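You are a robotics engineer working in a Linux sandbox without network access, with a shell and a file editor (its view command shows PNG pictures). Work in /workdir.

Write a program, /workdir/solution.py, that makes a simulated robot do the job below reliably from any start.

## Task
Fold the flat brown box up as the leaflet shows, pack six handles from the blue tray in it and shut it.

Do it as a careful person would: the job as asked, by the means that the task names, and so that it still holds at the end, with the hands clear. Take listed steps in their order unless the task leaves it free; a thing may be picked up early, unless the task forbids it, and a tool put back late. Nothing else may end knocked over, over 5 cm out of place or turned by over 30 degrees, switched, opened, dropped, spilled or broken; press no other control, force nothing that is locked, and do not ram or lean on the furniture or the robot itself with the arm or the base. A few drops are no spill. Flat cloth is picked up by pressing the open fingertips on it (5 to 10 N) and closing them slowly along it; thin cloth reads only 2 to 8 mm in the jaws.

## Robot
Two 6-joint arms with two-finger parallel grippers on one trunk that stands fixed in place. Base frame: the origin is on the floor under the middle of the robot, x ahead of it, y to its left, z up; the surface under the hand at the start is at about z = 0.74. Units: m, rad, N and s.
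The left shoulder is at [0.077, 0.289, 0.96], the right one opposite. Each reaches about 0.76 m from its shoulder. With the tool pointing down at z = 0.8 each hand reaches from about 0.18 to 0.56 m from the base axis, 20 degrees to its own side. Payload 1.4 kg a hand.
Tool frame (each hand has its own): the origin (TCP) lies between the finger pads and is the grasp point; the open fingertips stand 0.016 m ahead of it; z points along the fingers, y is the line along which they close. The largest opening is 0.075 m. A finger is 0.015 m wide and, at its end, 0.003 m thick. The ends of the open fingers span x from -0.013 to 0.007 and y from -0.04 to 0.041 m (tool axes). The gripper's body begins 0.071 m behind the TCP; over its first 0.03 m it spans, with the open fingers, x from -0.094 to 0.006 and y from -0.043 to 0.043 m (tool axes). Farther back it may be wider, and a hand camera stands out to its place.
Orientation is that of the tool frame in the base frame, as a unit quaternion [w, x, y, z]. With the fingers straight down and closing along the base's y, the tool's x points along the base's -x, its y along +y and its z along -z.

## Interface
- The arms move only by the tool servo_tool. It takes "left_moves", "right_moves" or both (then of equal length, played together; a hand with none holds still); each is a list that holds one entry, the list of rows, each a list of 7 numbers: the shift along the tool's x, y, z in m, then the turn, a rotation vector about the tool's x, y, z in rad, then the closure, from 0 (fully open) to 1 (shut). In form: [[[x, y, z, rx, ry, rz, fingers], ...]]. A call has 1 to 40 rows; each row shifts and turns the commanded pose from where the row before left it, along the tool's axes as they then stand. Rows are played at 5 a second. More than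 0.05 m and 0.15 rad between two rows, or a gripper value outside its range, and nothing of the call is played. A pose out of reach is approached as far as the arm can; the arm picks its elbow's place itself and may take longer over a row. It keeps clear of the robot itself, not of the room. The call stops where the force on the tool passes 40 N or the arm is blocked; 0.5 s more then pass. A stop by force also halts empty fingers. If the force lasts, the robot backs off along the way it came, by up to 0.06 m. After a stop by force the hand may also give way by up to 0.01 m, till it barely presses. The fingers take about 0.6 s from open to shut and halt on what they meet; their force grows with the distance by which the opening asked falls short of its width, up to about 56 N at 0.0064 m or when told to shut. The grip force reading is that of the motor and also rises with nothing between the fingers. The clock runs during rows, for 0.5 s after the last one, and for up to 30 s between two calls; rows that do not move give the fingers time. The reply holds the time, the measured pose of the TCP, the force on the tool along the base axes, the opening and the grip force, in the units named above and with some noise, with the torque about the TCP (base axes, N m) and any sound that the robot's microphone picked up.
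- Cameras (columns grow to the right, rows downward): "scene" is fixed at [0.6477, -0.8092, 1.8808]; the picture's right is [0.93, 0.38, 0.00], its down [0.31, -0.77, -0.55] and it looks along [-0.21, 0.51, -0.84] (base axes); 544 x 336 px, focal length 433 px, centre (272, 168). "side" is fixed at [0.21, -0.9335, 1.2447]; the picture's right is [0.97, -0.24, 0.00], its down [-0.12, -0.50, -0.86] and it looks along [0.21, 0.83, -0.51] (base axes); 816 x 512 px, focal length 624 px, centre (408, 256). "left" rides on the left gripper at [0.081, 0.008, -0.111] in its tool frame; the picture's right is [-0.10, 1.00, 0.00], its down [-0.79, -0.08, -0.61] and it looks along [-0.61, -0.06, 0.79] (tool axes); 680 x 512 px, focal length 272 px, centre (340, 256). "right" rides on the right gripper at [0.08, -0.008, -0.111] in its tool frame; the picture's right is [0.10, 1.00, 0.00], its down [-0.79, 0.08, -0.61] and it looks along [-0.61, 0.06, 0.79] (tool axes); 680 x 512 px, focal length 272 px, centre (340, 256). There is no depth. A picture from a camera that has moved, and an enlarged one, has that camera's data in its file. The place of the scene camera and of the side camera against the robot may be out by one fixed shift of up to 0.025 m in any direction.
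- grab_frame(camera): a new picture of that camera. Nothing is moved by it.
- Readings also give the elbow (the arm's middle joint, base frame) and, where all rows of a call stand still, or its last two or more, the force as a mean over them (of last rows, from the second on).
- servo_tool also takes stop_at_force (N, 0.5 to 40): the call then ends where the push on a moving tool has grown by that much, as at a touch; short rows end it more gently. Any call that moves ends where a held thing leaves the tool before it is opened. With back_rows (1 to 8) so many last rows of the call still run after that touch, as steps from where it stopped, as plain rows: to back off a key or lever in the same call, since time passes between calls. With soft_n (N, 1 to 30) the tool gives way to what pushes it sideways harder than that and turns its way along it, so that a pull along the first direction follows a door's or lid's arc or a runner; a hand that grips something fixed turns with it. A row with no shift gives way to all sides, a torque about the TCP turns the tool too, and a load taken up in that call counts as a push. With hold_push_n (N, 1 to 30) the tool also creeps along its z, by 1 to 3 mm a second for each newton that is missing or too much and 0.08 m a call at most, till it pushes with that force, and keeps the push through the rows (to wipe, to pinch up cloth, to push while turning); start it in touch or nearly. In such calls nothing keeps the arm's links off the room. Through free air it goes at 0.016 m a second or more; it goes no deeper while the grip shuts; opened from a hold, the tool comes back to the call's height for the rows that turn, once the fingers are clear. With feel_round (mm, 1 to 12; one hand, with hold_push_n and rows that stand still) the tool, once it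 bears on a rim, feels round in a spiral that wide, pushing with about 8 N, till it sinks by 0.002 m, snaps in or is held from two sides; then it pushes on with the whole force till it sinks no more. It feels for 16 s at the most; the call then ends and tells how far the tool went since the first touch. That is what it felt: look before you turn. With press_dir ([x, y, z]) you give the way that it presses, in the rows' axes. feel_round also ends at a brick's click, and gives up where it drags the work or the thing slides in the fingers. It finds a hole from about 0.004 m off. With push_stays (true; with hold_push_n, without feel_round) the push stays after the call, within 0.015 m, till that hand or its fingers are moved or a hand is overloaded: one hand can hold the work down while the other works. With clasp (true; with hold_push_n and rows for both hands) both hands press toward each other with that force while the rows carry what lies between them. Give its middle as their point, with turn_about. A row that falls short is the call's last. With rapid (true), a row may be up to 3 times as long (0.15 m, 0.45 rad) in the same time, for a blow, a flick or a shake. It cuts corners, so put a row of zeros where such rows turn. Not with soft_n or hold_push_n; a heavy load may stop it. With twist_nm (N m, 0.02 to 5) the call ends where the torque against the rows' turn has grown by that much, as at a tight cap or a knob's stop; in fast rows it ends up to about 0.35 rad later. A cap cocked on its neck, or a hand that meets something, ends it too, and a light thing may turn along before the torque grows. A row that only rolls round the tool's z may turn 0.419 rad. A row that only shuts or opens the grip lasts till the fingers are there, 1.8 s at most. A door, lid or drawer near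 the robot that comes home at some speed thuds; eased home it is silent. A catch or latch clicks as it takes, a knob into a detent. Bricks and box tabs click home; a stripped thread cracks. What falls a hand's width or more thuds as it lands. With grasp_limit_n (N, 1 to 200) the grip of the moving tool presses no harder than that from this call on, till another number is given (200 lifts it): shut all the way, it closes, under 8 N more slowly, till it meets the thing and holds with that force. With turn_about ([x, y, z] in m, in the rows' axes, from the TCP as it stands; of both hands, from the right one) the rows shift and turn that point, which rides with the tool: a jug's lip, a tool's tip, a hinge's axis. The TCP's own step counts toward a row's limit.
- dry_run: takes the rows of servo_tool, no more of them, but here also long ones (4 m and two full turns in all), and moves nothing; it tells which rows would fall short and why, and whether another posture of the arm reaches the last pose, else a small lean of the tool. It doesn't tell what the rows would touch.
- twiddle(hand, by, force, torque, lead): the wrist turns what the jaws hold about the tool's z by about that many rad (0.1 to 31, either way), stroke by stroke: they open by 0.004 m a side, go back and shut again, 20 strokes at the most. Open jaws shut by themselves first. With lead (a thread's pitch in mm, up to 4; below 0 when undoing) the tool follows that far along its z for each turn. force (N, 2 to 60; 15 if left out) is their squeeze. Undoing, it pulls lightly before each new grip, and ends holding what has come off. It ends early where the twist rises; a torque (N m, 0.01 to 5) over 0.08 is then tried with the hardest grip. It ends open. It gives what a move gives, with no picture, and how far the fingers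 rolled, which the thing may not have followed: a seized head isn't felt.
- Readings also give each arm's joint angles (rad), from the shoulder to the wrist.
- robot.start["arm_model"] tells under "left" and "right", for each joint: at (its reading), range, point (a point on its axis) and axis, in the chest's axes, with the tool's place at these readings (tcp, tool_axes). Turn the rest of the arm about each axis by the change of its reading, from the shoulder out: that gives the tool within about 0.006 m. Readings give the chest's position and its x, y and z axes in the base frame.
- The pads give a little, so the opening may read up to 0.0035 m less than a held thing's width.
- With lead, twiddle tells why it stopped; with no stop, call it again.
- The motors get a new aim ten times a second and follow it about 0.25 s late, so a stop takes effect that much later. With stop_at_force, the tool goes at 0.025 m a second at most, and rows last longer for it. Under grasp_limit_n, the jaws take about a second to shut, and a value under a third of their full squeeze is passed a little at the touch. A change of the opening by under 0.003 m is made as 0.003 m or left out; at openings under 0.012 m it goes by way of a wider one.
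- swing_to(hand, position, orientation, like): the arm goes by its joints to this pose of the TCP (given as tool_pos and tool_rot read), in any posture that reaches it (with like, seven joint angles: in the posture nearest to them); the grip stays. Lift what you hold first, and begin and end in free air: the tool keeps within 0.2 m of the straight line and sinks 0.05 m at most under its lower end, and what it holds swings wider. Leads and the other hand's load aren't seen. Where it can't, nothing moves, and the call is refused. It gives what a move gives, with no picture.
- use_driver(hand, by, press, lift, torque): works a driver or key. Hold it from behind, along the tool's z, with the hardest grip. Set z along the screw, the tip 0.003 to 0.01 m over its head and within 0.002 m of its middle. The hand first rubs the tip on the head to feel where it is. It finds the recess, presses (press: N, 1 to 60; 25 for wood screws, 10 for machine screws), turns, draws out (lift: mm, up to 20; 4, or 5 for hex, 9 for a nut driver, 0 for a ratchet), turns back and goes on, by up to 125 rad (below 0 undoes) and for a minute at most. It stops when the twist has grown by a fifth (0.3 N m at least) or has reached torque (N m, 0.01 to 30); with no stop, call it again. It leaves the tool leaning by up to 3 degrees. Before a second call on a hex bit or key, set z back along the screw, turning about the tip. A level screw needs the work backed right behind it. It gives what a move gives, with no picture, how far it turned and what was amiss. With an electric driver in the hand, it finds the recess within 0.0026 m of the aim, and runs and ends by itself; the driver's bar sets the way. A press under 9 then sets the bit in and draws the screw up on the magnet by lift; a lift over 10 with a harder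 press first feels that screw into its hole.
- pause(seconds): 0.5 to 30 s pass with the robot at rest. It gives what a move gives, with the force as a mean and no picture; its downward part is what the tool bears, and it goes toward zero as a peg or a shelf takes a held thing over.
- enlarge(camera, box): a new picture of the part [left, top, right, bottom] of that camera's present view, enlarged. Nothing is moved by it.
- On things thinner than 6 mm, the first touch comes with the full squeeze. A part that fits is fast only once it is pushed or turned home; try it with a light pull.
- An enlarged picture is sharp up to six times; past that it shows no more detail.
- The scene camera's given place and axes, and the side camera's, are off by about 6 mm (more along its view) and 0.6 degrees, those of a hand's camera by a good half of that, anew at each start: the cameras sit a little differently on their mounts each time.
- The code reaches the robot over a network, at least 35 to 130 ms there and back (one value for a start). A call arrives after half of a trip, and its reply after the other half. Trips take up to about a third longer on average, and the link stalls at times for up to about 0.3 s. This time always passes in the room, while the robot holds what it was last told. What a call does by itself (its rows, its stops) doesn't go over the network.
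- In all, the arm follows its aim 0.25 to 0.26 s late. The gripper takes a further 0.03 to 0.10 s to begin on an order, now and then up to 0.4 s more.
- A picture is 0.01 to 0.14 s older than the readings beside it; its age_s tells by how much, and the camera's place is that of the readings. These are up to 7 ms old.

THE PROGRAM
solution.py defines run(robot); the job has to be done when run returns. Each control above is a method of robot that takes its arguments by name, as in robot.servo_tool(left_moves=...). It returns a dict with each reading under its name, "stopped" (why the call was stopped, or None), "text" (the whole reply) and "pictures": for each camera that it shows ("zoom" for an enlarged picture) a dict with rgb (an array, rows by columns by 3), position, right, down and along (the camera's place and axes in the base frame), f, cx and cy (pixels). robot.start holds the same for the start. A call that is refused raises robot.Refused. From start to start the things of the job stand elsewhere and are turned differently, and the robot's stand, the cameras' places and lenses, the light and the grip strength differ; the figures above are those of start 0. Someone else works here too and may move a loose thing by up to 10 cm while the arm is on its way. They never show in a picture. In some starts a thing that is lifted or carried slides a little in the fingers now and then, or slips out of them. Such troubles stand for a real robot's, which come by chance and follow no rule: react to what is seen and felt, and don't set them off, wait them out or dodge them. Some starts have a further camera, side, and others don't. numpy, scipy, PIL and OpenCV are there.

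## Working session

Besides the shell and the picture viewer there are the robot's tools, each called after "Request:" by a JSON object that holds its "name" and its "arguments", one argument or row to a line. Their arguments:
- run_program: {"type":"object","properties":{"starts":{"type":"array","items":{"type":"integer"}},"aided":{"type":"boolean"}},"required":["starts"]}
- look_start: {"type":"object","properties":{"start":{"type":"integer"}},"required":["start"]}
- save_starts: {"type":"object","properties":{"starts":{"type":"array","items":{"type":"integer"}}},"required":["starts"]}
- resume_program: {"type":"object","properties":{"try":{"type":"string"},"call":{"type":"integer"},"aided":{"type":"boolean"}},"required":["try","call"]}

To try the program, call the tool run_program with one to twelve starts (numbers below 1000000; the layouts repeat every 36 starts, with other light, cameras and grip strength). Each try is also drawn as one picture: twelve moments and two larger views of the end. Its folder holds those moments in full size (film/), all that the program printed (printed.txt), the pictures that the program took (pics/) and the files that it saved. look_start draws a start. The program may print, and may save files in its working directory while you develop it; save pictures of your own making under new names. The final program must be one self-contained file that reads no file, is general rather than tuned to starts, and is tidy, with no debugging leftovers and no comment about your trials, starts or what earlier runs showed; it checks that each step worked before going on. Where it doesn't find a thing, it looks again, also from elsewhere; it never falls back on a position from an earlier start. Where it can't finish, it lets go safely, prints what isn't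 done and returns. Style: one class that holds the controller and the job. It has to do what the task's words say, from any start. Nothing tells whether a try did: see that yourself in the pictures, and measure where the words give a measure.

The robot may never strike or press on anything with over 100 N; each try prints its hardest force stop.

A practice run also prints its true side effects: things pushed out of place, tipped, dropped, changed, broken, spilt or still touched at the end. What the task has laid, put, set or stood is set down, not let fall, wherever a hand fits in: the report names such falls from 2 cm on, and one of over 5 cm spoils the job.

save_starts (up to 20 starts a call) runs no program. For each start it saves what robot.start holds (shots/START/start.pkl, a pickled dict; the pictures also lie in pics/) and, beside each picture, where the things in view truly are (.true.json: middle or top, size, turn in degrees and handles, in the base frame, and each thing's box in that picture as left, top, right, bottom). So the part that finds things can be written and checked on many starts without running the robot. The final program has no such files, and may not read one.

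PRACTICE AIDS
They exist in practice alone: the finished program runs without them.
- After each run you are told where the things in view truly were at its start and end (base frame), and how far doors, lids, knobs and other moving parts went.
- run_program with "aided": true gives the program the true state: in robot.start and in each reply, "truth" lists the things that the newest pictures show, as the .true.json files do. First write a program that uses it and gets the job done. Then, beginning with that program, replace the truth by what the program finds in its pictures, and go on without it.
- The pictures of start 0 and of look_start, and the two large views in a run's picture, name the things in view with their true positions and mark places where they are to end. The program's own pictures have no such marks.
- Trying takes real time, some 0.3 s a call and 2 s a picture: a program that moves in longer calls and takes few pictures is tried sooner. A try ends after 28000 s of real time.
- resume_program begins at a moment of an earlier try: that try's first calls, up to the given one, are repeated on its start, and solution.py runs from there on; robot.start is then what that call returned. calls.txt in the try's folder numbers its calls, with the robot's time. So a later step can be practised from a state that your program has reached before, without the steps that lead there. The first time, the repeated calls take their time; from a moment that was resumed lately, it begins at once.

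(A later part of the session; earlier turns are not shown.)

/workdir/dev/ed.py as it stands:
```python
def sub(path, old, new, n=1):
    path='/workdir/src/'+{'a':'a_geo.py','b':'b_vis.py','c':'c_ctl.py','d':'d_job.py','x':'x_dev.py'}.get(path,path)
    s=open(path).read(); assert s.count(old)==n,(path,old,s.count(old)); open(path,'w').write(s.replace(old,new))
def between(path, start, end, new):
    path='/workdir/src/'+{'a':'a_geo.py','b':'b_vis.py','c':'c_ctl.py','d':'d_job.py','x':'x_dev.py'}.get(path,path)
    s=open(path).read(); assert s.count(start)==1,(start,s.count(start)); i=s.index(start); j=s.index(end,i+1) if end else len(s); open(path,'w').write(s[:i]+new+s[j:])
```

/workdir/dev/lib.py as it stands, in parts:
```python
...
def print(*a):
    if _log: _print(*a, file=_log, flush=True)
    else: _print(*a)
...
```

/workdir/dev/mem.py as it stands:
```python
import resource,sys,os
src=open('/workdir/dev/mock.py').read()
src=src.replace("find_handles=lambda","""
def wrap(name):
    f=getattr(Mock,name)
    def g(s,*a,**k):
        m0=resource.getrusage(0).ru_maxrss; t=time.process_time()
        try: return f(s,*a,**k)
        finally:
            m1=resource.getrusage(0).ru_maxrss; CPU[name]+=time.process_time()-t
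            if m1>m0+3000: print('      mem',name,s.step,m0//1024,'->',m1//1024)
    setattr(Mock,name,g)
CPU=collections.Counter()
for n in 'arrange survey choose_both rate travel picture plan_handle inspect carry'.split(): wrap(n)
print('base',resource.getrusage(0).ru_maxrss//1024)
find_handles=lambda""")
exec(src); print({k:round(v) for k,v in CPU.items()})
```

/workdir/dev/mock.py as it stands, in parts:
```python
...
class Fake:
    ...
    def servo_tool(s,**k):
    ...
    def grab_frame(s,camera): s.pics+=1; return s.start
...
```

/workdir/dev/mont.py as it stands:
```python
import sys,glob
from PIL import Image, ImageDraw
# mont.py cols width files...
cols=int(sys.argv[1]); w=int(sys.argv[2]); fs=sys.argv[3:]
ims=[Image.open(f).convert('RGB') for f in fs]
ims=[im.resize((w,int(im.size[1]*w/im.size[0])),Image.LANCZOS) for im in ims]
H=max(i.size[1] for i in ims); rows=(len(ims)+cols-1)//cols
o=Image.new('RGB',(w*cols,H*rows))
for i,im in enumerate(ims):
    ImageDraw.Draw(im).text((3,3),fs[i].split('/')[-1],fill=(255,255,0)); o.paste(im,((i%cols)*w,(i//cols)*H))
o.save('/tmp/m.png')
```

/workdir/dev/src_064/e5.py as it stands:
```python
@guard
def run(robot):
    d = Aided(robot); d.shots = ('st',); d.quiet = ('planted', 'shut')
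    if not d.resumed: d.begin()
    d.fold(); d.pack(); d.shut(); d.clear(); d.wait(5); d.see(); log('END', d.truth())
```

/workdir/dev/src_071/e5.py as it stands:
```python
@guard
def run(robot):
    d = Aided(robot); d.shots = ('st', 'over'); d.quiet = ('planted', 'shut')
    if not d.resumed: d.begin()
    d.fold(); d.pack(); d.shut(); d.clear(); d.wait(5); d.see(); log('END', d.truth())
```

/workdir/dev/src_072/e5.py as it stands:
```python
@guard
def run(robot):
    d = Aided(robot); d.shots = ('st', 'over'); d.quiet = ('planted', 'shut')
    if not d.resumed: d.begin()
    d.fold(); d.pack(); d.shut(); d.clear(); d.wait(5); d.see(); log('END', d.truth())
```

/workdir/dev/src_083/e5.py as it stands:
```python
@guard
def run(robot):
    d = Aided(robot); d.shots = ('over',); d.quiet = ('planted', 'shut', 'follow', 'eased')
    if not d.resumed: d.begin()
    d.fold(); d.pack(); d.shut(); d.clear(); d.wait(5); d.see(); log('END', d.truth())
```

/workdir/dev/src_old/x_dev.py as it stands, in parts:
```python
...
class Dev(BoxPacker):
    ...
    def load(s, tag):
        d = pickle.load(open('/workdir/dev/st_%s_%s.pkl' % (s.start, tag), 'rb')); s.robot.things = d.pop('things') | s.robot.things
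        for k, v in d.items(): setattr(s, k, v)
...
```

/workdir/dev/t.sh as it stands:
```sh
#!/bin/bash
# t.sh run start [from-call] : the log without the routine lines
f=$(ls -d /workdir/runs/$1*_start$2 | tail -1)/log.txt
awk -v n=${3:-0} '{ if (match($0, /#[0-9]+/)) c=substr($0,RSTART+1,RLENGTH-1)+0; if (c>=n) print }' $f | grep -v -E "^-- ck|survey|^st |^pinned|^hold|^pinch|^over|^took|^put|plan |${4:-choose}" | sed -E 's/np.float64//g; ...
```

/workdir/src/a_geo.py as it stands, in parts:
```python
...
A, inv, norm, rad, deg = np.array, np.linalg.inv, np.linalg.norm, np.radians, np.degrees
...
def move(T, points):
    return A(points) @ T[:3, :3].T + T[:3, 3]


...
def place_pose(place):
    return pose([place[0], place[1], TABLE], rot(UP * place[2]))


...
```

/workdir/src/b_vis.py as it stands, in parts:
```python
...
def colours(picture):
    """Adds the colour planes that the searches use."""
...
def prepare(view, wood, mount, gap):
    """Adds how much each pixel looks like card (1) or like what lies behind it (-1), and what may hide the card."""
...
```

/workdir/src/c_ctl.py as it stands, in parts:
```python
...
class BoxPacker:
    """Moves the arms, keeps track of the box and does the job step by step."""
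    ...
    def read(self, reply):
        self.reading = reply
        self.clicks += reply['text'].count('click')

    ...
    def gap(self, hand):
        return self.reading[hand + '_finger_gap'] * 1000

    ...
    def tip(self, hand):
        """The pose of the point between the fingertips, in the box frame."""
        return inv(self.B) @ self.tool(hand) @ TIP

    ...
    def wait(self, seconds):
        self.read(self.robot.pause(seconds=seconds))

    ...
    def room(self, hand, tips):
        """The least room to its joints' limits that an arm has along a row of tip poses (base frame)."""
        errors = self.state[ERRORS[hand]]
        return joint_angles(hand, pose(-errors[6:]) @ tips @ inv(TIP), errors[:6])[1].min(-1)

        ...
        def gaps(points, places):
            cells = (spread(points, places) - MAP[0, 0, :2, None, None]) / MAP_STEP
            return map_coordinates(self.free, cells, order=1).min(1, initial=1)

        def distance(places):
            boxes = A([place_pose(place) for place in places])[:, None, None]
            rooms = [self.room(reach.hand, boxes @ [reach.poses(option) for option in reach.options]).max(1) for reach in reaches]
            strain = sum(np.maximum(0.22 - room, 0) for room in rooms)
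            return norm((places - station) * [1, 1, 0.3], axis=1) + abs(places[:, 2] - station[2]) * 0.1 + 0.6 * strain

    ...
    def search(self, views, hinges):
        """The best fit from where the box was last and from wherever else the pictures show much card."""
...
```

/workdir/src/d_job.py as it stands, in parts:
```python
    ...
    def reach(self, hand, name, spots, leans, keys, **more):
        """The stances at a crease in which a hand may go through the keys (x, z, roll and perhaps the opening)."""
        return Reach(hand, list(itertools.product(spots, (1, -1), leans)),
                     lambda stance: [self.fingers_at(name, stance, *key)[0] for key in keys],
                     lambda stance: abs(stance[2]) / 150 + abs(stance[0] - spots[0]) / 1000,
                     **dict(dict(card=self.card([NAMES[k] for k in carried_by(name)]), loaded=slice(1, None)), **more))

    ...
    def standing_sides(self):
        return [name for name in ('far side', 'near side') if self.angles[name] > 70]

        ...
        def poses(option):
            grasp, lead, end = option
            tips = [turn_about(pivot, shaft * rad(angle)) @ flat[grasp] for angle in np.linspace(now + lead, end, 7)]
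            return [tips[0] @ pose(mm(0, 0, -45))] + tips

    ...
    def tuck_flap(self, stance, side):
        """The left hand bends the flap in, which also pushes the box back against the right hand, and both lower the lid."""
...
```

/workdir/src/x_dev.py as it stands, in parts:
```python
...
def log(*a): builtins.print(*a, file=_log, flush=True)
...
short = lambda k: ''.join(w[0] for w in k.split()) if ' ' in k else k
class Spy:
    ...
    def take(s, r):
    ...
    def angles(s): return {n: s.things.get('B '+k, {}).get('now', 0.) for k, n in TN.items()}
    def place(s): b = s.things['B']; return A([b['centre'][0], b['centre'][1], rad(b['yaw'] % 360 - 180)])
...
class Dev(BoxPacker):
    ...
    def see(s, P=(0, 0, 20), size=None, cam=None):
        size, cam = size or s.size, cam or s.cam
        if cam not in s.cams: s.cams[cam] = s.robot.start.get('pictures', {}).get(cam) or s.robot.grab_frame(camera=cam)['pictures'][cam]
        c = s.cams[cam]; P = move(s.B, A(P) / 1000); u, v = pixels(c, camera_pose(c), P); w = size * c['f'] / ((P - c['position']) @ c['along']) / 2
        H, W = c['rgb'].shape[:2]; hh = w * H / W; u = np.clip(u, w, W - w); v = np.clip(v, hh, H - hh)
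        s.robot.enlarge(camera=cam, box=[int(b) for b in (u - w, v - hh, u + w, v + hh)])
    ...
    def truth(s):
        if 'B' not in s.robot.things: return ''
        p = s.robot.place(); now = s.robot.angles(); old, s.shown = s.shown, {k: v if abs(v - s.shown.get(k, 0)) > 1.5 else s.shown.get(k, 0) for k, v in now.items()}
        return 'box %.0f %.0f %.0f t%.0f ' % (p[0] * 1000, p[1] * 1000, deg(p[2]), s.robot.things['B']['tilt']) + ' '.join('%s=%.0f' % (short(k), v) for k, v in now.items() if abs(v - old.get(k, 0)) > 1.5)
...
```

```bash
cd /workdir; cat /tmp/m2.txt; python3 - <<'EOF'
import sys; sys.path.insert(0,'/workdir/dev')
from ed import *
between('c', "        def distance(places):", "        here, card = self.state[None, -3:].copy()", '''        def distance(places):
            return norm((places - station) * [1, 1, 0.3], axis=1) + abs(places[:, 2] - station[2]) * 0.1

        def cost(places):
            boxes = A([place_pose(place) for place in places])[:, None, None]
            rooms = [self.room(hand, boxes @ options).max(1) for hand, options in tips]
            return distance(places) + 0.6 * sum(np.maximum(0.22 - room, 0) for room in rooms)

        def better_place():
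            turns = rad(np.arange(-30, 21, 2)) if self.standing_sides() else here[:, 2]
            places = A(list(itertools.product(np.arange(0.34, 0.53, 0.01), np.arange(-0.32, -0.05, 0.01), turns)))
            fine = borne(here)[0] > 0 and gaps(swept, here)[0] > 0.008
            best, least = None, cost(here)[0] - slack if fine else np.inf
            for lot in np.array_split(places[distance(places).argsort()], 4 * len(turns)):
                lot = lot[(distance(lot) < least) & (borne(lot) > 0.004)]
                lot = lot[gaps(np.vstack([outline, swept]), lot) > 0.013]
                for share in (0.15, 0.3, 0.5, 0.75):
                    lot = lot[gaps(outline, here + (lot - here) * share) > min(0.01, gaps(outline, here)[0] - 0.003)]
                costs = cost(lot) if len(lot) else [np.inf]
                if min(costs) < least:
                    best, least = lot[np.argmin(costs)], min(costs)
            return best

        tips = [(reach.hand, A([reach.poses(option) for option in reach.options])) for reach in reaches]
''')
EOF
grep -n "def arrange" -A52 src/c_ctl.py | tail -40; OMP_NUM_THREADS=1 timeout 400 python3 dev/mem.py "[11]"
```

```text
base 90
2 [ 499. -175.  -13.]
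      mem picture cal 91 -> 104
      mem inspect cal 90 -> 104
      mem picture calibrate left 104 -> 112
      mem arrange fold_side near side 113 -> 125
   fold_side far side arrange [ 499. -175.  -13.] [ 420. -200.    4.]
      mem arrange fold_side far side 125 -> 428
   fold_ear far front ear arrange [ 420. -200.    4.] [ 440. -200.    2.]
      mem arrange fold_ear far front ear 428 -> 471
   fold_ear near back ear arrange [ 440. -200.    2.] [ 470. -200.    4.]
   raise_front  arrange [ 470. -200.    4.] [ 420. -220.    4.]
   roll_front  arrange [ 420. -220.    4.] [ 430. -160.  -24.]
   raise_lid  arrange [ 427. -167.  -24.] [ 430. -130.  -24.]
   fold_wing far wing right (((107, -200), -1, 30), 10, 151) room 0.12 free -5 apart 44 share 1.00
   fold_wing near wing right (((-107, -231), -1, 30), 20, 151) room 0.26 free -5 apart 41 share 1.00
   [0.402 0.122 0.757 0.349] (37, -40) (np.float64(0.06528933626657951), 'left', (np.float64(0.3490658503988659), 0, 24), 36)
   calls 507 rows 3488 pics 118 77 s
{'travel': 4, 'picture': 0, 'inspect': 0, 'survey': 1, 'arrange': 51, 'rate': 16, 'choose_both': 13, 'carry': 1, 'plan_handle': 1}
324-        def distance(places):
325-            return norm((places - station) * [1, 1, 0.3], axis=1) + abs(places[:, 2] - station[2]) * 0.1
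326-
327-        def cost(places):
328-            boxes = A([place_pose(place) for place in places])[:, None, None]
329-            rooms = [self.room(hand, boxes @ options).max(1) for hand, options in tips]
330-            return distance(places) + 0.6 * sum(np.maximum(0.22 - room, 0) for room in rooms)
331-
332-        def better_place():
333-            turns = rad(np.arange(-30, 21, 2)) if self.standing_sides() else here[:, 2]
334-            places = A(list(itertools.product(np.arange(0.34, 0.53, 0.01), np.arange(-0.32, -0.05, 0.01), turns)))
335-            fine = borne(here)[0] > 0 and gaps(swept, here)[0] > 0.008
336-            best, least = None, cost(here)[0] - slack if fine else np.inf
337-            for lot in np.array_split(places[distance(places).argsort()], 4 * len(turns)):
338-                lot = lot[(distance(lot) < least) & (borne(lot) > 0.004)]
339-                lot = lot[gaps(np.vstack([outline, swept]), lot) > 0.013]
340-                for share in (0.15, 0.3, 0.5, 0.75):
341-                    lot = lot[gaps(outline, here + (lot - here) * share) > min(0.01, gaps(outline, here)[0] - 0.003)]
342-                costs = cost(lot) if len(lot) else [np.inf]
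343-                if min(costs) < least:
344-                    best, least = lot[np.argmin(costs)], min(costs)
345-            return best
346-
347-        tips = [(reach.hand, A([reach.poses(option) for option in reach.options])) for reach in reaches]
348-        here, card = self.state[None, -3:].copy(), self.card()[::2]
349-        outline, swept = card[card[:, 2] < 0.04, :2], A(swept).reshape(-1, 2) / 1000
350-        borne = lambda places: spread(A([(-35, 70), (-25, -80), *bearing]) / 1000, places)[0].min(1) - self.table_edge
351-        if len(swept) or better_place() is not None:
352-            self.survey()
353-            place = better_place()
354-            if place is not None:
355-                self.note('arrange', None, np.round(here[0] * [1000, 1000, 57.3]), np.round(place * [1000, 1000, 57.3]))
356-                self.carry(place)
357-
358-    def note(self, *words):
359-        pass
360-
361-    # ------------------------------------------------------------ looking
362-
363-    def picture(self, hand):
base 91
11 [ 354. -103.    3.]
      mem picture cal 92 -> 105
      mem inspect cal 91 -> 105
      mem picture calibrate left 105 -> 113
   fold_side far side arrange [ 354. -103.    3.] [ 350. -190.    4.]
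   roll_front  arrange [ 350. -190.    4.] [ 360. -110.  -24.]
      mem travel raise_lid  118 -> 130
      mem inspect raise_lid  118 -> 130
   fold_wing far wing right (((107, -200), -1, 30), 0, 151) room 0.26 free -5 apart 29 share 1.00
   fold_wing near wing right (((-107, -200), -1, 30), 20, 157) room 0.25 free -15 apart 33 share 1.00
   fold_wing near wing tight right -1
   fold_flap  right (((0, -284), -1, 78), 0, 100) room 0.07 free 4 apart 79 share 1.00
   calls 457 rows 3126 pics 102 34 s
{'travel': 3, 'picture': 0, 'inspect': 1, 'survey': 1, 'arrange': 2, 'rate': 26, 'choose_both': 20, 'carry': 0, 'plan_handle': 1}
```

```bash
cd /workdir; grep -n "ck " runs/115_start43/log.txt | tail -22 | tr '\n' ' '; echo; W=170 bash dev/t.sh 115 43 560 | head -110
```

```text
163:-- ck 579 real 3460 168:-- ck 598 real 3503 170:-- ck 601 real 3512 178:-- ck 630 real 3588 191:-- ck 655 real 3632 196:-- ck 662 real 3642 198:   seen #670 l sh 0.78 good 207 moved 3 6 1 err 0 -1 -0.7 flap 80(59) | back 52 lid 41 flap 80 200:-- ck 670 real 3711 204:   seen #694 l sh 0.87 good 241 moved -1 -2 0 err 2 -2 -0.7 | back 10 lid 29 flap 55 206:-- ck 694 real 3788 221:   seen #758 l sh 0.85 good 230 moved -1 3 -1 err 1 -1 -0.3 | back 47 lid 43 flap 56 222:-- ck 758 real 3943 226:   seen #782 l sh 0.90 good 248 moved -0 -1 -0 err 1 -1 -0.1 fw 87(76) | back 7 lid 30 flap 52 228:-- ck 782 real 4013 243:   seen #844 l sh 0.84 good 227 moved -0 2 -1 err 1 -1 -0.4 | back 47 lid 43 flap 54 244:-- ck 844 real 4168 248:   seen #868 l sh 0.91 good 252 moved -0 -1 0 err 1 -2 -0.4 fw 82(74) | back 7 lid 30 flap 51 250:-- ck 868 real 4235 265:   seen #930 l sh 0.89 good 241 moved -1 3 -1 err 1 -0 -0.1 | back 41 lid 44 flap 51 266:-- ck 930 real 4398 281:   seen #991 l sh 0.89 good 240 moved -0 3 -1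 err 0 -1 0.2 | back 47 lid 45 flap 52 282:-- ck 991 real 4557 
   inside  [-37. -40.   3.] [-33.  35.  -1.] [ 34. -41.  -3.] [37. -3. -4.] [37. 37.  1.]
   inside  [-37. -40.   2.] [-33.  -3.   1.] [-32.  35.   1.] [ 34. -42.  -2.] [38. -4. -3.] [38. 37.  0.]
   seen #670 l sh 0.78 good 207 moved 3 6 1 err 0 -1 -0.7 flap 80(59) | back 52 lid 41 flap 80
off     r #670 box 417 -104 -20 t0 rim=82 inner=97 back=50 lid=45 flap=59 fbe=90 nbe=90
   seen #694 l sh 0.87 good 241 moved -1 -2 0 err 2 -2 -0.7 | back 10 lid 29 flap 55
off     l #694 box 416 -104 -20 t0 back=9 lid=30 flap=53
   arrange  [ 418. -106.  -21.] [ 410. -110.  -26.]
off     r #719 carried [ 413. -107.  -26.] box 413 -107 -25 t0 fs=91
   seen #749 l sh 0.85 good 153 moved 10 15 2 err 2 -1 0.4 fw 89(76) | lid 44
   lost  the lid does not stay down
   seen #758 l sh 0.85 good 230 moved -1 3 -1 err 1 -1 -0.3 | back 47 lid 43 flap 56
   seen #782 l sh 0.90 good 248 moved -0 -1 -0 err 1 -1 -0.1 fw 87(76) | back 7 lid 30 flap 52
off     l #782 box 422 -89 -24 t0 back=7 flap=51 fs=89 nbe=92 fw=76
   arrange  [423. -90. -24.] [ 410. -110.  -26.]
off     r #806 carried [ 411. -107.  -25.] box 412 -106 -25 t0 
   seen #835 l sh 0.87 good 154 moved 10 16 3 err 2 0 0.7 fw 85(74) | lid 45
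   lost  the lid does not stay down
   seen #844 l sh 0.84 good 227 moved -0 2 -1 err 1 -1 -0.4 | back 47 lid 43 flap 54
   seen #868 l sh 0.91 good 252 moved -0 -1 0 err 1 -2 -0.4 fw 82(74) | back 7 lid 30 flap 51
off     l #868 box 420 -88 -23 t0 fw=74
   arrange  [421. -90. -23.] [ 410. -110.  -26.]
off     r #891 carried [ 411. -109.  -26.] box 412 -108 -26 t0 
   seen #921 l sh 0.88 good 159 moved 10 15 3 err 2 -1 0.2 fw 80(73) | lid 45
   lost  the lid does not stay down
   seen #930 l sh 0.89 good 241 moved -1 3 -1 err 1 -0 -0.1 | back 41 lid 44 flap 51
   arrange  [420. -91. -24.] [ 410. -110.  -26.]
off     r #953 carried [ 411. -111.  -26.] box 411 -110 -25 t0 back=41 lid=44
   seen #982 l sh 0.89 good 156 moved 10 15 3 err 2 -1 -0.1 | lid 45
   lost  the lid does not stay down
   seen #991 l sh 0.89 good 240 moved -0 3 -1 err 0 -1 0.2 | back 47 lid 45 flap 52
END box 420 -92 -24 t0 rim=84 inner=95 back=48
UNFINISHED the lid is not shut
```

```bash
cd /workdir; sed -n 168,200p runs/115_start43/log.txt | cut -c1-170; ls runs/115_start43/pics | awk -F_ '$1>595 && $1<760' | tr '\n' ' '; grep -E "^off|^st" runs/115_start43/log.txt | grep -E "fs=|ns=|fw=|nw=" | cut -c1-200; cat src/e14.py src/e5.py
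```

```text
-- ck 598 real 3503
   inside  [-37. -40.   2.] [-33.  -3.   1.] [-32.  35.   1.] [ 34. -42.  -2.] [38. -4. -3.] [38. 37.  0.]
-- ck 601 real 3512
   choose right (0, -1, 0) room 0.49 free 29 apart 63 share 1.00
   choose left (0, 1, -12) room 0.51 free 31 apart 63 share 1.00
pinned  l #608 [-1 70 47] F 3 2 14  
st      r #617 [-2 -74 46] F -2 -6 7  
st      r #627 [-1 -77 38|-1 -27 74] F 0 -1 2 gap 61.0 g 1 
st      l #628 [-9 72 54] F -0 0 -1  
st      r #630 89 62 -4 [-8 -82 38|-6 -32 74] F -0 -0 2 gap 61.0 g 1 
-- ck 630 real 3588
st      l #633 [0 84 120] F 3 0 -2  
st      l #635 66 59 0 [0 77 108] F 0 0 0  
st      l #637 66 72 1 [-1 71 100] F -0 2 2  
st      l #639 66 85 1 [-1 65 92] F 2 1 1  
st      l #641 66 98 3 [-3 59 88] F -0 4 2  
st      l #643 66 106 4 [-4 59 82] F -1 4 0  
st      l #645 66 106 4 [-4 60 83] F -1 3 0  
st      l #647 69 105 4 [-3 61 81] F -1 3 1  
st      l #649 72 104 5 [-1 63 78] F -2 3 1  
st      l #651 76 103 5 [-1 66 72] F -1 3 1  
st      l #653 79 102 5 [-1 68 65] F -1 3 1  
st      l #655 80 101 6 [-1 68 61] F -1 4 2  
-- ck 655 real 3632
st      r #659 [1 -79 42|1 -21 63] F -1 -2 8 gap 61.0 g 0 
st      r #660 [1 -77 46|1 -22 63] F -2 -3 11 gap 58.3 g 2 
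st      r #661 [1 -74 48|1 -18 63] F -1 -4 13 gap 57.8 g 0 
st      r #662 [1 -74 48|1 -18 63] F -1 -5 13 gap 57.8 g 0 
-- ck 662 real 3642
st      r #663 [1 -78 54|1 -23 69] F 1 -0 1 gap 57.8 g 0 
   seen #670 l sh 0.78 good 207 moved 3 6 1 err 0 -1 -0.7 flap 80(59) | back 52 lid 41 flap 80
off     r #670 [-43 -297 199|-72 -227 200] F 0 -0 1 gap 74.9 g 0 box 417 -104 -20 t0 rim=82 inner=97 back=50 lid=45 flap=59 fbe=90 nbe=90
-- ck 670 real 3711
598_left.json 598_left.png 606_left.json 606_left.png 613_right.json 613_right.png 616_left.json 616_left.png 625_left.json 625_left.png 633_right.json 633_right.png 637_left.json 637_left.png 645_left.json 645_left.png 653_right.json 653_right.png 656_left.json 656_left.png 683_left.json 683_left.png 720_right.json 720_right.png 723_left.json 723_left.png 726_left.json 726_left.png 745_right.json 745_right.png 748_left.json 748_left.png 751_right.json 751_right.png 753_right.json 753_right.png 755_right.json 755_right.png 757_left.json 757_left.png off     r #33 nipped [-9 1 51|-83 0 66] F -1 -0 1 gap 74.9 g 0 box 403 -168 13 t0 ns=14
off     r #60 near side [-101 22 89|-61 22 89] F -0 -0 -1 gap 39.6 g 0 box 405 -168 14 t0 ns=82
off     r #92 nipped [13 -2 47|86 -2 62] F 0 -0 -1 gap 74.6 g 0 box 394 -190 4 t0 fs=10
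off     r #101 nipped [13 -0 46|87 -0 61] F 1 -0 -0 gap 74.9 g 0 box 393 -191 4 t0 fs=17
off     r #128 far side [60 2 87|99 3 87] F 0 -1 -1 gap 38.9 g 0 box 389 -194 1 t0 fs=81
off     l #310 [-17 55 76|-17 91 75] F -1 2 0 gap 36.2 g 0 box 408 -139 -26 t0 front=90 rim=80 inner=99 fs=89 ns=89 ffe=90 nfe=90
off     r #397 far wing [98 -190 159|75 -182 165] F 0 -1 0 gap 25.2 g 0 box 412 -106 -26 t0 back=40 fw=68
off     r #418 far wing [94 -149 146|68 -148 147] F -0 -0 1 gap 25.2 g 0 box 412 -106 -26 t0 fw=88
off     r #439 near wing [-122 -197 157|-105 -183 168] F -0 1 0 gap 25.2 g 0 box 413 -106 -25 t0 flap=-6 nw=44
off     r #461 near wing [-73 -176 172|-99 -176 172] F 1 1 -1 gap 25.2 g 0 box 413 -106 -25 t0 nw=88
off     r #719 carried [ 413. -107.  -26.] [93 -9 63|63 -9 63] F 0 -0 -0 gap 30.0 g 0 box 413 -107 -25 t0 fs=91
off     l #782 [-92 153 204|-27 191 204] F -1 -0 -0 gap 74.9 g 0 box 422 -89 -24 t0 back=7 flap=51 fs=89 nbe=92 fw=76
off     l #868 [-92 153 204|-27 191 204] F -1 -0 -1 gap 74.9 g 0 box 420 -88 -23 t0 fw=74
@guard
def run(robot):
    d = Dev(robot); d.quiet = ('planted', 'shut', 'follow', 'eased', 'st', 'save')
    spy = d.robot; raw = spy.r
    def servo(**kw):
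        r = spy.take(raw.servo_tool(**kw)); spy.n += 1
        hand = 'left' if 'left_moves' in kw else 'right'; old = d.reading; d.reading = r
        if d.tip(hand)[2, 3] < 0.16 and getattr(d, 'watch', 0):
            d.see(size=0.3); spy.n -= 1
            T = spy.angles(); p = spy.place(); Bt = place_pose(p); hs = sorted(round(move(inv(Bt), A(h['centre']))[1] * 1000) for h in spy.handles)
            M = inv(Bt) @ d.B @ d.tip(hand); e = M[:3, 1] * d.gap(hand) / 2; q = M[:3, 3] * 1000; f = lambda v: '%.0f %.0f' % tuple(v[1:])
            log(spy.n, hand[0], '[%s|%s]' % (f(q - e), f(q + e)) if d.gap(hand) > 1 else '[%s]' % f(q), 'dv %.0f yaw %.0f t %.0f' % ((inv(d.B) @ Bt)[1, 3] * 1000, deg(p[2]), spy.things['B']['tilt']),
                *['%s%s%.0f' % (short(k), '=' if 'B ' + NT[k] in spy.fresh else '~', T[k]) for k in ('back', 'lid', 'flap', 'far wing', 'near wing')], hs[::2] if hs != getattr(d, 'hs', 0) else ''); d.hs = hs
        d.reading = old
        return r
    spy.servo_tool = servo
    d.watch = 1
    try:
        d.shut_lid()
    finally:
        d.watch = 0; d.wait(1); d.see(); log('END', d.truth())
@guard
def run(robot):
    d = Dev(robot); d.quiet = ('planted', 'shut', 'follow', 'eased')
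    try:
        if not d.resumed: d.begin(); d.save()
        d.fold(); d.pack(); d.shut()
    finally:
        d.clear(); d.wait(3); d.see(); log('END', d.truth())
```

```bash
cd /workdir; grep -nE "grab_frame" runs/115_start43/calls.txt | awk -F: '$1>590 && $1<700' | cut -c1-100; python3 dev/mont.py 3 560 runs/115_start43/pics/{637_left,645_left,653_right,656_left,683_left,720_right}.png
```

```text
593:593 1503.0 s grab_frame
601:601 1518.4 s grab_frame
604:604 1535.0 s grab_frame
630:630 1571.6 s grab_frame
667:667 1615.9 s grab_frame
670:670 1624.8 s grab_frame
672:672 1661.3 s grab_frame
691:691 1697.7 s grab_frame
694:694 1706.6 s grab_frame
697:697 1721.0 s grab_frame
699:699 1723.7 s grab_frame
```

View /tmp/m.png

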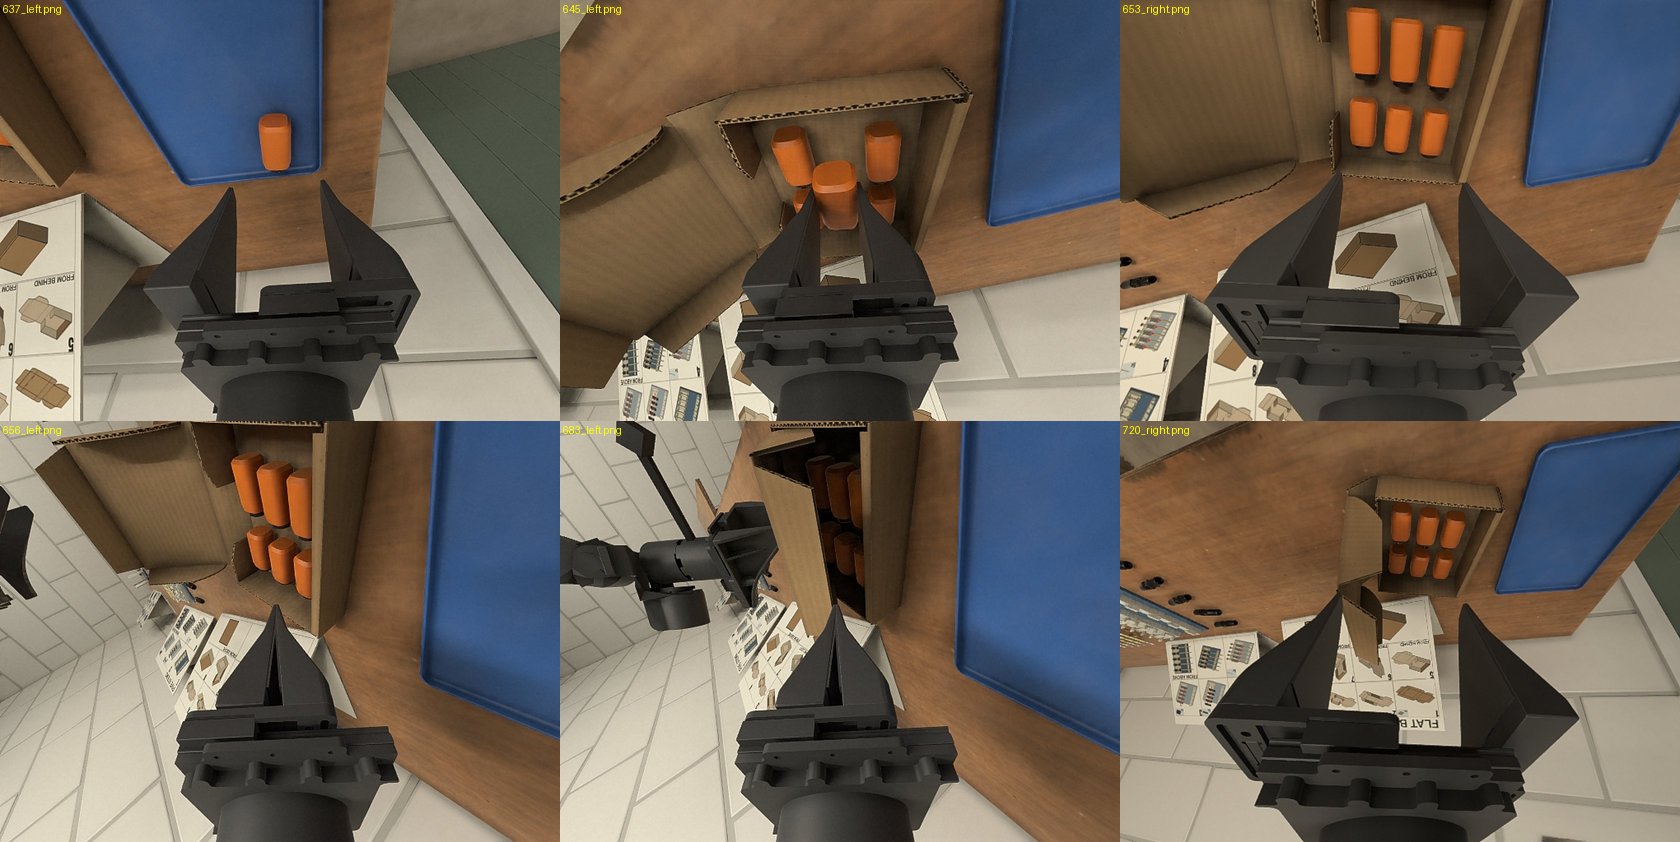

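```bash
cd /workdir; cat > dev/wv.py <<'EOF'
import sys,os,pickle,glob,time
exec(''.join(open('/workdir/src/'+f).read() for f in ('a_geo.py','b_vis.py','c_ctl.py','d_job.py')))
NT={'back':'back wall','lid':'lid','flap':'lid flap','far wing':'left lid wing','near wing':'right lid wing','far side':'left side','near side':'right side'}
class R: start=pickle.load(open('/workdir/shots/0/start.pkl','rb'))
H=eval(os.environ.get('H',"LID+['far wing','near wing']"))
for p in sys.argv[1:]:
    e=pickle.load(open(p,'rb'))
    if len(e['views'])<2 or e['angles']['near wing']<60: continue
    d=BoxPacker(R); d.mount,d.wood,d.state,d.cover,d.angles=e['mount'],e['wood'],e['state'],e['cover'],e['angles']
    views=[dict(prepare(colours(dict(v,rgb=cv2.imdecode(v['png'],1))),d.wood[v['hand']],d.mount[v['hand']],v['gap']),hand=v['hand'],tool=v['tool']) for v in e['views']]
    f=d.search(views,H)
    print(p[5:], ' '.join('%s %.0f/%.0f(%.0f)'%(k,e['angles'][k],f['angles'][k],e['things'].get('B '+NT[k],{}).get('now',0)) for k in NT),flush=True)
EOF
OMP_NUM_THREADS=1 timeout 300 python3 dev/wv.py runs/115_start43/see_0[6-9]*.pkl; cat > src/e17.py <<'EOF'
@guard
def run(robot):
    d = Dev(robot); d.quiet = ('planted', 'shut', 'follow', 'eased', 'st', 'save')
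    spy = d.robot; raw = spy.r
    def servo(**kw):
        r = spy.take(raw.servo_tool(**kw)); spy.n += 1
        hand = 'left' if 'left_moves' in kw else 'right'; old = d.reading; d.reading = r
        if d.tip(hand)[2, 3] < 0.16 and getattr(d, 'watch', 0) and spy.n > 640:
            if spy.n > 652: d.see((0, 0, 50), size=0.25, cam='side' if 'side' in d.cams and spy.n % 2 else 'scene'); spy.n -= 1
            T = spy.angles(); p = spy.place(); Bt = place_pose(p); hs = sorted(round(move(inv(Bt), A(h['centre']))[1] * 1000) for h in spy.handles)
            M = inv(Bt) @ d.B @ d.tip(hand); e = M[:3, 1] * d.gap(hand) / 2; q = M[:3, 3] * 1000; f = lambda v: '%.0f %.0f' % tuple(v[1:])
            log(spy.n, hand[0], '[%s|%s]' % (f(q - e), f(q + e)) if d.gap(hand) > 1 else '[%s]' % f(q), 'dv %.0f yaw %.0f t %.0f' % ((inv(d.B) @ Bt)[1, 3] * 1000, deg(p[2]), spy.things['B']['tilt']),
                *['%s%s%.0f' % (short(k), '=' if 'B ' + NT[k] in spy.fresh else '~', T[k]) for k in ('back', 'lid', 'flap', 'far wing', 'near wing', 'far side', 'near side', 'inner')], hs[::2] if hs != getattr(d, 'hs', 0) else ''); d.hs = hs
            if spy.n > 654 and hand == 'right': spy.grab_frame(camera='left'); spy.n -= 1
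        d.reading = old
        return r
    spy.servo_tool = servo
    d.watch = 1
    try:
        d.tuck_flap((0, -1, 0), (0, 1, -12))
    finally:
        d.watch = 0; d.wait(1); d.see(); log('END', d.truth())
EOF
echo /workdir/runs/115_start43/ck_630.pkl > dev/resume.txt; bash src/b.sh x_dev.py e17.py; sed -n 628,634p runs/115_start43/calls.txt
```

```text
115_start43/see_0670.pkl back 88/53(50) lid 92/41(45) flap 87/80(59) far wing 89/90(88) near wing 88/88(88) far side 92/92(89) near side 89/89(89)
115_start43/see_0694.pkl back 31/10(9) lid 25/29(30) flap 77/56(53) far wing 89/91(88) near wing 89/88(88) far side 93/92(89) near side 89/90(89)
115_start43/see_0758.pkl back 90/47(47) lid 44/43(44) flap 53/56(53) far wing 89/78(76) near wing 88/89(88) far side 92/92(89) near side 91/92(89)
115_start43/see_0782.pkl back 28/6(7) lid 26/30(30) flap 56/52(51) far wing 88/81(76) near wing 89/88(88) far side 93/92(89) near side 91/92(89)
115_start43/see_0844.pkl back 89/47(47) lid 45/44(45) flap 51/54(51) far wing 85/77(74) near wing 89/89(88) far side 93/92(89) near side 90/92(89)
115_start43/see_0868.pkl back 28/7(7) lid 26/29(30) flap 54/51(50) far wing 83/79(74) near wing 90/88(88) far side 92/92(89) near side 90/91(89)
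115_start43/see_0930.pkl back 88/40(42) lid 45/45(44) flap 51/51(50) far wing 80/76(74) near wing 88/93(88) far side 92/92(89) near side 89/90(89)
115_start43/see_0991.pkl back 88/47(48) lid 45/46(45) flap 50/52(50) far wing 78/75(73) near wing 88/94(88) far side 93/92(89) near side 91/92(89)
628 1569.8 s servo_tool
629 1571.5 s servo_tool
630 1571.6 s grab_frame
631 1574.0 s servo_tool
632 1575.0 s servo_tool
633 1576.1 s servo_tool
634 1577.1 s servo_tool
```

Request:
{"name": "resume_program", "arguments": {
  "try": "115_start43",
  "call": 630,
  "aided": true
}}

```text
start 43: the program ran to its end; ended at 1644 s after 59 calls; force stops 0; side effects: none; picture: runs/116_start43/film.png
truly, at the start (base frame, m): flat brown box middle [0.405, -0.168, 0.741], turned -167.0 degrees; handle middle [0.383, 0.147, 0.757], turned 82.0 degrees; flat brown box inside top [0.405, -0.169, 0.743], turned -167.0 degrees; handle middle [0.552, 0.128, 0.757], turned 78.0 degrees; handle middle [0.468, 0.137, 0.757], turned 89.0 degrees; handle middle [0.544, 0.056, 0.757], turned 88.0 degrees; handle middle [0.459, 0.066, 0.757], turned 81.0 degrees; handle middle [0.375, 0.076, 0.757], turned 92.0 degrees; flat brown box right front ear middle [0.274, -0.092, 0.741], turned to -0.0 degrees (shut 90.0, open 0.0); flat brown box right side middle [0.297, -0.192, 0.741], turned to -0.0 degrees (shut 90.0, open 0.0); flat brown box front wall middle [0.382, -0.069, 0.741], turned to -0.0 degrees (shut 90.0, open 0.0); flat brown box wall top middle [0.376, -0.043, 0.741], turned to -0.0 degrees (shut 90.0, open 0.0); flat brown box inner wall middle [0.37, -0.016, 0.741], turned to 0.0 degrees (shut 90.0, open 0.0); flat brown box right back ear middle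 [0.319, -0.29, 0.741], turned to 0.0 degrees (shut 90.0, open 0.0); flat brown box left front ear middle [0.49, -0.043, 0.741], turned to -0.0 degrees (shut 90.0, open 0.0); flat brown box back wall middle [0.427, -0.266, 0.741], turned to -0.0 degrees (shut 90.0, open 0.0)
truly, at the end (base frame, m): flat brown box middle [0.417, -0.105, 0.741], turned 159.0 degrees; handle middle [0.439, -0.159, 0.756], turned 67.0 degrees; flat brown box inside top [0.416, -0.106, 0.743], turned 159.0 degrees; handle middle [0.47, -0.087, 0.756], turned 70.0 degrees; handle middle [0.456, -0.125, 0.756], turned 67.0 degrees; handle middle [0.373, -0.132, 0.756], turned 71.0 degrees; handle middle [0.403, -0.064, 0.756], turned 70.0 degrees; handle middle [0.389, -0.098, 0.756], turned 70.0 degrees; flat brown box wall top middle [0.442, -0.036, 0.79], turned to 82.0 degrees (shut 90.0, open 0.0); flat brown box lid flap middle [0.394, -0.165, 0.93], turned to 49.1 degrees (shut 90.0, open 0.0); flat brown box lid middle [0.383, -0.193, 0.85], turned to 48.7 degrees (shut 90.0, open 0.0); flat brown box right lid wing middle [0.313, -0.146, 0.849], turned to 88.1 degrees (shut 90.0, open 0.0); flat brown box right front ear middle [0.388, -0.016, 0.766], turned to 89.6 degrees (shut 90.0, open 0.0); blue tray middle [0.463, 0.102, 0.746], turned 84.0 degrees; flat brown box front wall middle [0.444, -0.033, 0.766], turned to 89.5 degrees (shut 90.0, open 0.0); flat brown box inner wall middle [0.441, -0.039, 0.767], turned to 97.0 degrees (shut 90.0, open 0.0)
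truly, parts that move: flat brown box right front ear turns from 90 (shut) to 0 (open) degrees: -0 at the start, -9.8 to 156 on the way, 89.6 at the end; flat brown box right side turns from 90 (shut) to 0 (open) degrees: -0 at the start, -0 to 140.9 on the way, 88.8 at the end; flat brown box front wall turns from 90 (shut) to 0 (open) degrees: -0 at the start, -0.2 to 91.4 on the way, 89.5 at the end; flat brown box wall top turns from 90 (shut) to 0 (open) degrees: -0 at the start, -0.2 to 98.5 on the way, 82 at the end; flat brown box inner wall turns from 90 (shut) to 0 (open) degrees: 0 at the start, 0 to 108.2 on the way, 97 at the end; flat brown box right back ear turns from 90 (shut) to 0 (open) degrees: 0 at the start, -10.1 to 156.8 on the way, 88.9 at the end; flat brown box left front ear turns from 90 (shut) to 0 (open) degrees: -0 at the start, -8.2 to 145.6 on the way, 89.6 at the end; flat brown box back wall turns from 90 (shut) to 0 (open) degrees: -0 at the start, -0.1 to 90.6 on the way, 51.5 at the end
```

```bash
cd /workdir; cat runs/116_start43/log.txt | cut -c1-200; ls runs/116_start43/pics; tail -4 runs/116_start43/calls.txt
```

```text
641 l [55 84] dv 4 yaw -21 t 0 back=88 lid=65 flap=100 fw~88 nw~88 fs~89 ns~89 inner=97 [-43, -5, 34]
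642 r [-78 40|-27 73] dv 4 yaw -21 t 0 back=88 lid=66 flap=102 fw~88 nw~88 fs~89 ns~89 inner=97 [-42, -4, 34]
643 l [55 83] dv 4 yaw -21 t 0 back=88 lid=66 flap=102 fw~88 nw~88 fs~89 ns~89 inner=97 
644 r [-78 40|-26 73] dv 4 yaw -21 t 0 back=88 lid=66 flap=102 fw~88 nw~88 fs~89 ns~89 inner=97 
645 l [56 81] dv 4 yaw -21 t 0 back=88 lid=66 flap=102 fw~88 nw~88 fs~89 ns~89 inner=97 
646 r [-78 40|-25 71] dv 4 yaw -21 t 0 back=89 lid=69 flap=102 fw~88 nw~88 fs~89 ns~89 inner=97 
647 l [59 79] dv 4 yaw -21 t 0 back=89 lid=69 flap=98 fw~88 nw~88 fs~89 ns~89 inner=97 
648 r [-79 40|-24 68] dv 5 yaw -21 t 0 back=88 lid=73 flap=94 fw~88 nw~88 fs~89 ns~89 inner=97 [-43, -5, 33]
649 l [62 72] dv 5 yaw -21 t 0 back=88 lid=73 flap=92 fw~88 nw~88 fs~89 ns~89 inner=97 
650 r [-78 40|-22 66] dv 5 yaw -21 t 0 back=89 lid=74 flap=92 fw~88 nw~88 fs~89 ns~89 inner=97 
651 l [63 65] dv 5 yaw -21 t 0 back=89 lid=74 flap=92 fw~88 nw~88 fs~89 ns~89 inner=97 
652 r [-78 43|-22 66] dv 5 yaw -21 t 0 back=91 lid=73 flap=94 fw~88 nw~88 fs~89 ns~89 inner=97 
654 l [64 61] dv 5 yaw -21 t 0 back=91 lid=73 flap=94 fw~88 nw~88 fs~89 ns~89 inner=97 
655 r [-78 43|-21 66] dv 5 yaw -21 t 0 back=91 lid=73 flap=94 fw~88 nw~88 fs~89 ns~89 inner=97 
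-- ck 655 real 78
656 r [-78 41|-22 65] dv 5 yaw -21 t 0 back=91 lid=73 flap=94 fw~88 nw~88 fs~89 ns~89 inner=97 
657 l [68 60] dv 5 yaw -21 t 0 back=91 lid=73 flap=94 fw~88 nw~88 fs~89 ns~89 inner=97 
658 r [-83 42|-26 64] dv 5 yaw -21 t 0 back=88 lid=76 flap=89 fw~88 nw~88 fs~89 ns~89 inner=97 
659 l [101 99] dv 5 yaw -21 t 0 back=87 lid=76 flap=88 fw~88 nw~88 fs~89 ns~89 inner=97 
660 r [-82 46|-26 63] dv 5 yaw -21 t 0 back=86 lid=78 flap=87 fw~88 nw~88 fs~89 ns~89 inner=97 [-43, -5, 33]
661 r [-78 38|-22 53] dv 5 yaw -20 t 0 back=91 lid=84 flap=46 fw~88 nw~88 fs~89 ns~89 inner=97 [-43, -5, 34]
662 r [-79 39|-22 52] dv 5 yaw -20 t 0 back=91 lid=85 flap=42 fw~88 nw~88 fs~89 ns~89 inner=97 
-- ck 662 real 117
663 r [-82 45|-25 59] dv 5 yaw -20 t 0 back=88 lid=82 flap=48 fw~88 nw~88 fs~89 ns~89 inner=97 
   seen #670 l sh 0.88 good 228 moved 2 5 1 err -0 -1 0.1 | back 51 lid 49 flap 51
off     r #670 [-43 -295 199|-72 -226 199] F -0 0 -0 gap 74.9 g 0 box 417 -105 -21 t0 front=90 rim=82 inner=97 back=52 lid=49 flap=49 fs=89 ns=89 ffe=90 nfe=90 fbe=90 nbe=89 fw=88 nw=88
END box 417 -105 -21 t0 
684_left.json
684_left.png
708_scene.json
708_scene.png
709_zoom.json
709_zoom.png
711_zoom.json
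711_zoom.png
712_left.json
712_left.png
714_zoom.json
714_zoom.png
715_left.json
715_left.png
717_zoom.json
717_zoom.png
719_zoom.json
719_zoom.png
720_left.json
720_left.png
722_zoom.json
722_zoom.png
724_zoom.json
724_zoom.png
725_left.json
725_left.png
727_zoom.json
727_zoom.png
728_left.json
728_left.png
730_zoom.json
730_zoom.png
731_left.json
731_left.png
733_zoom.json
733_zoom.png
734_left.json
734_left.png
738_right.json
738_right.png
741_left.json
741_left.png
743_zoom.json
743_zoom.png
686 1625.8 s servo_tool
687 1625.9 s grab_frame
688 1643.7 s pause
689 1643.8 s enlarge
```

```bash
cd /workdir; python3 dev/mont.py 3 560 runs/116_start43/pics/{712_left,711_zoom,720_left,725_left,728_left,727_zoom}.png
```

```text
(no output)
```

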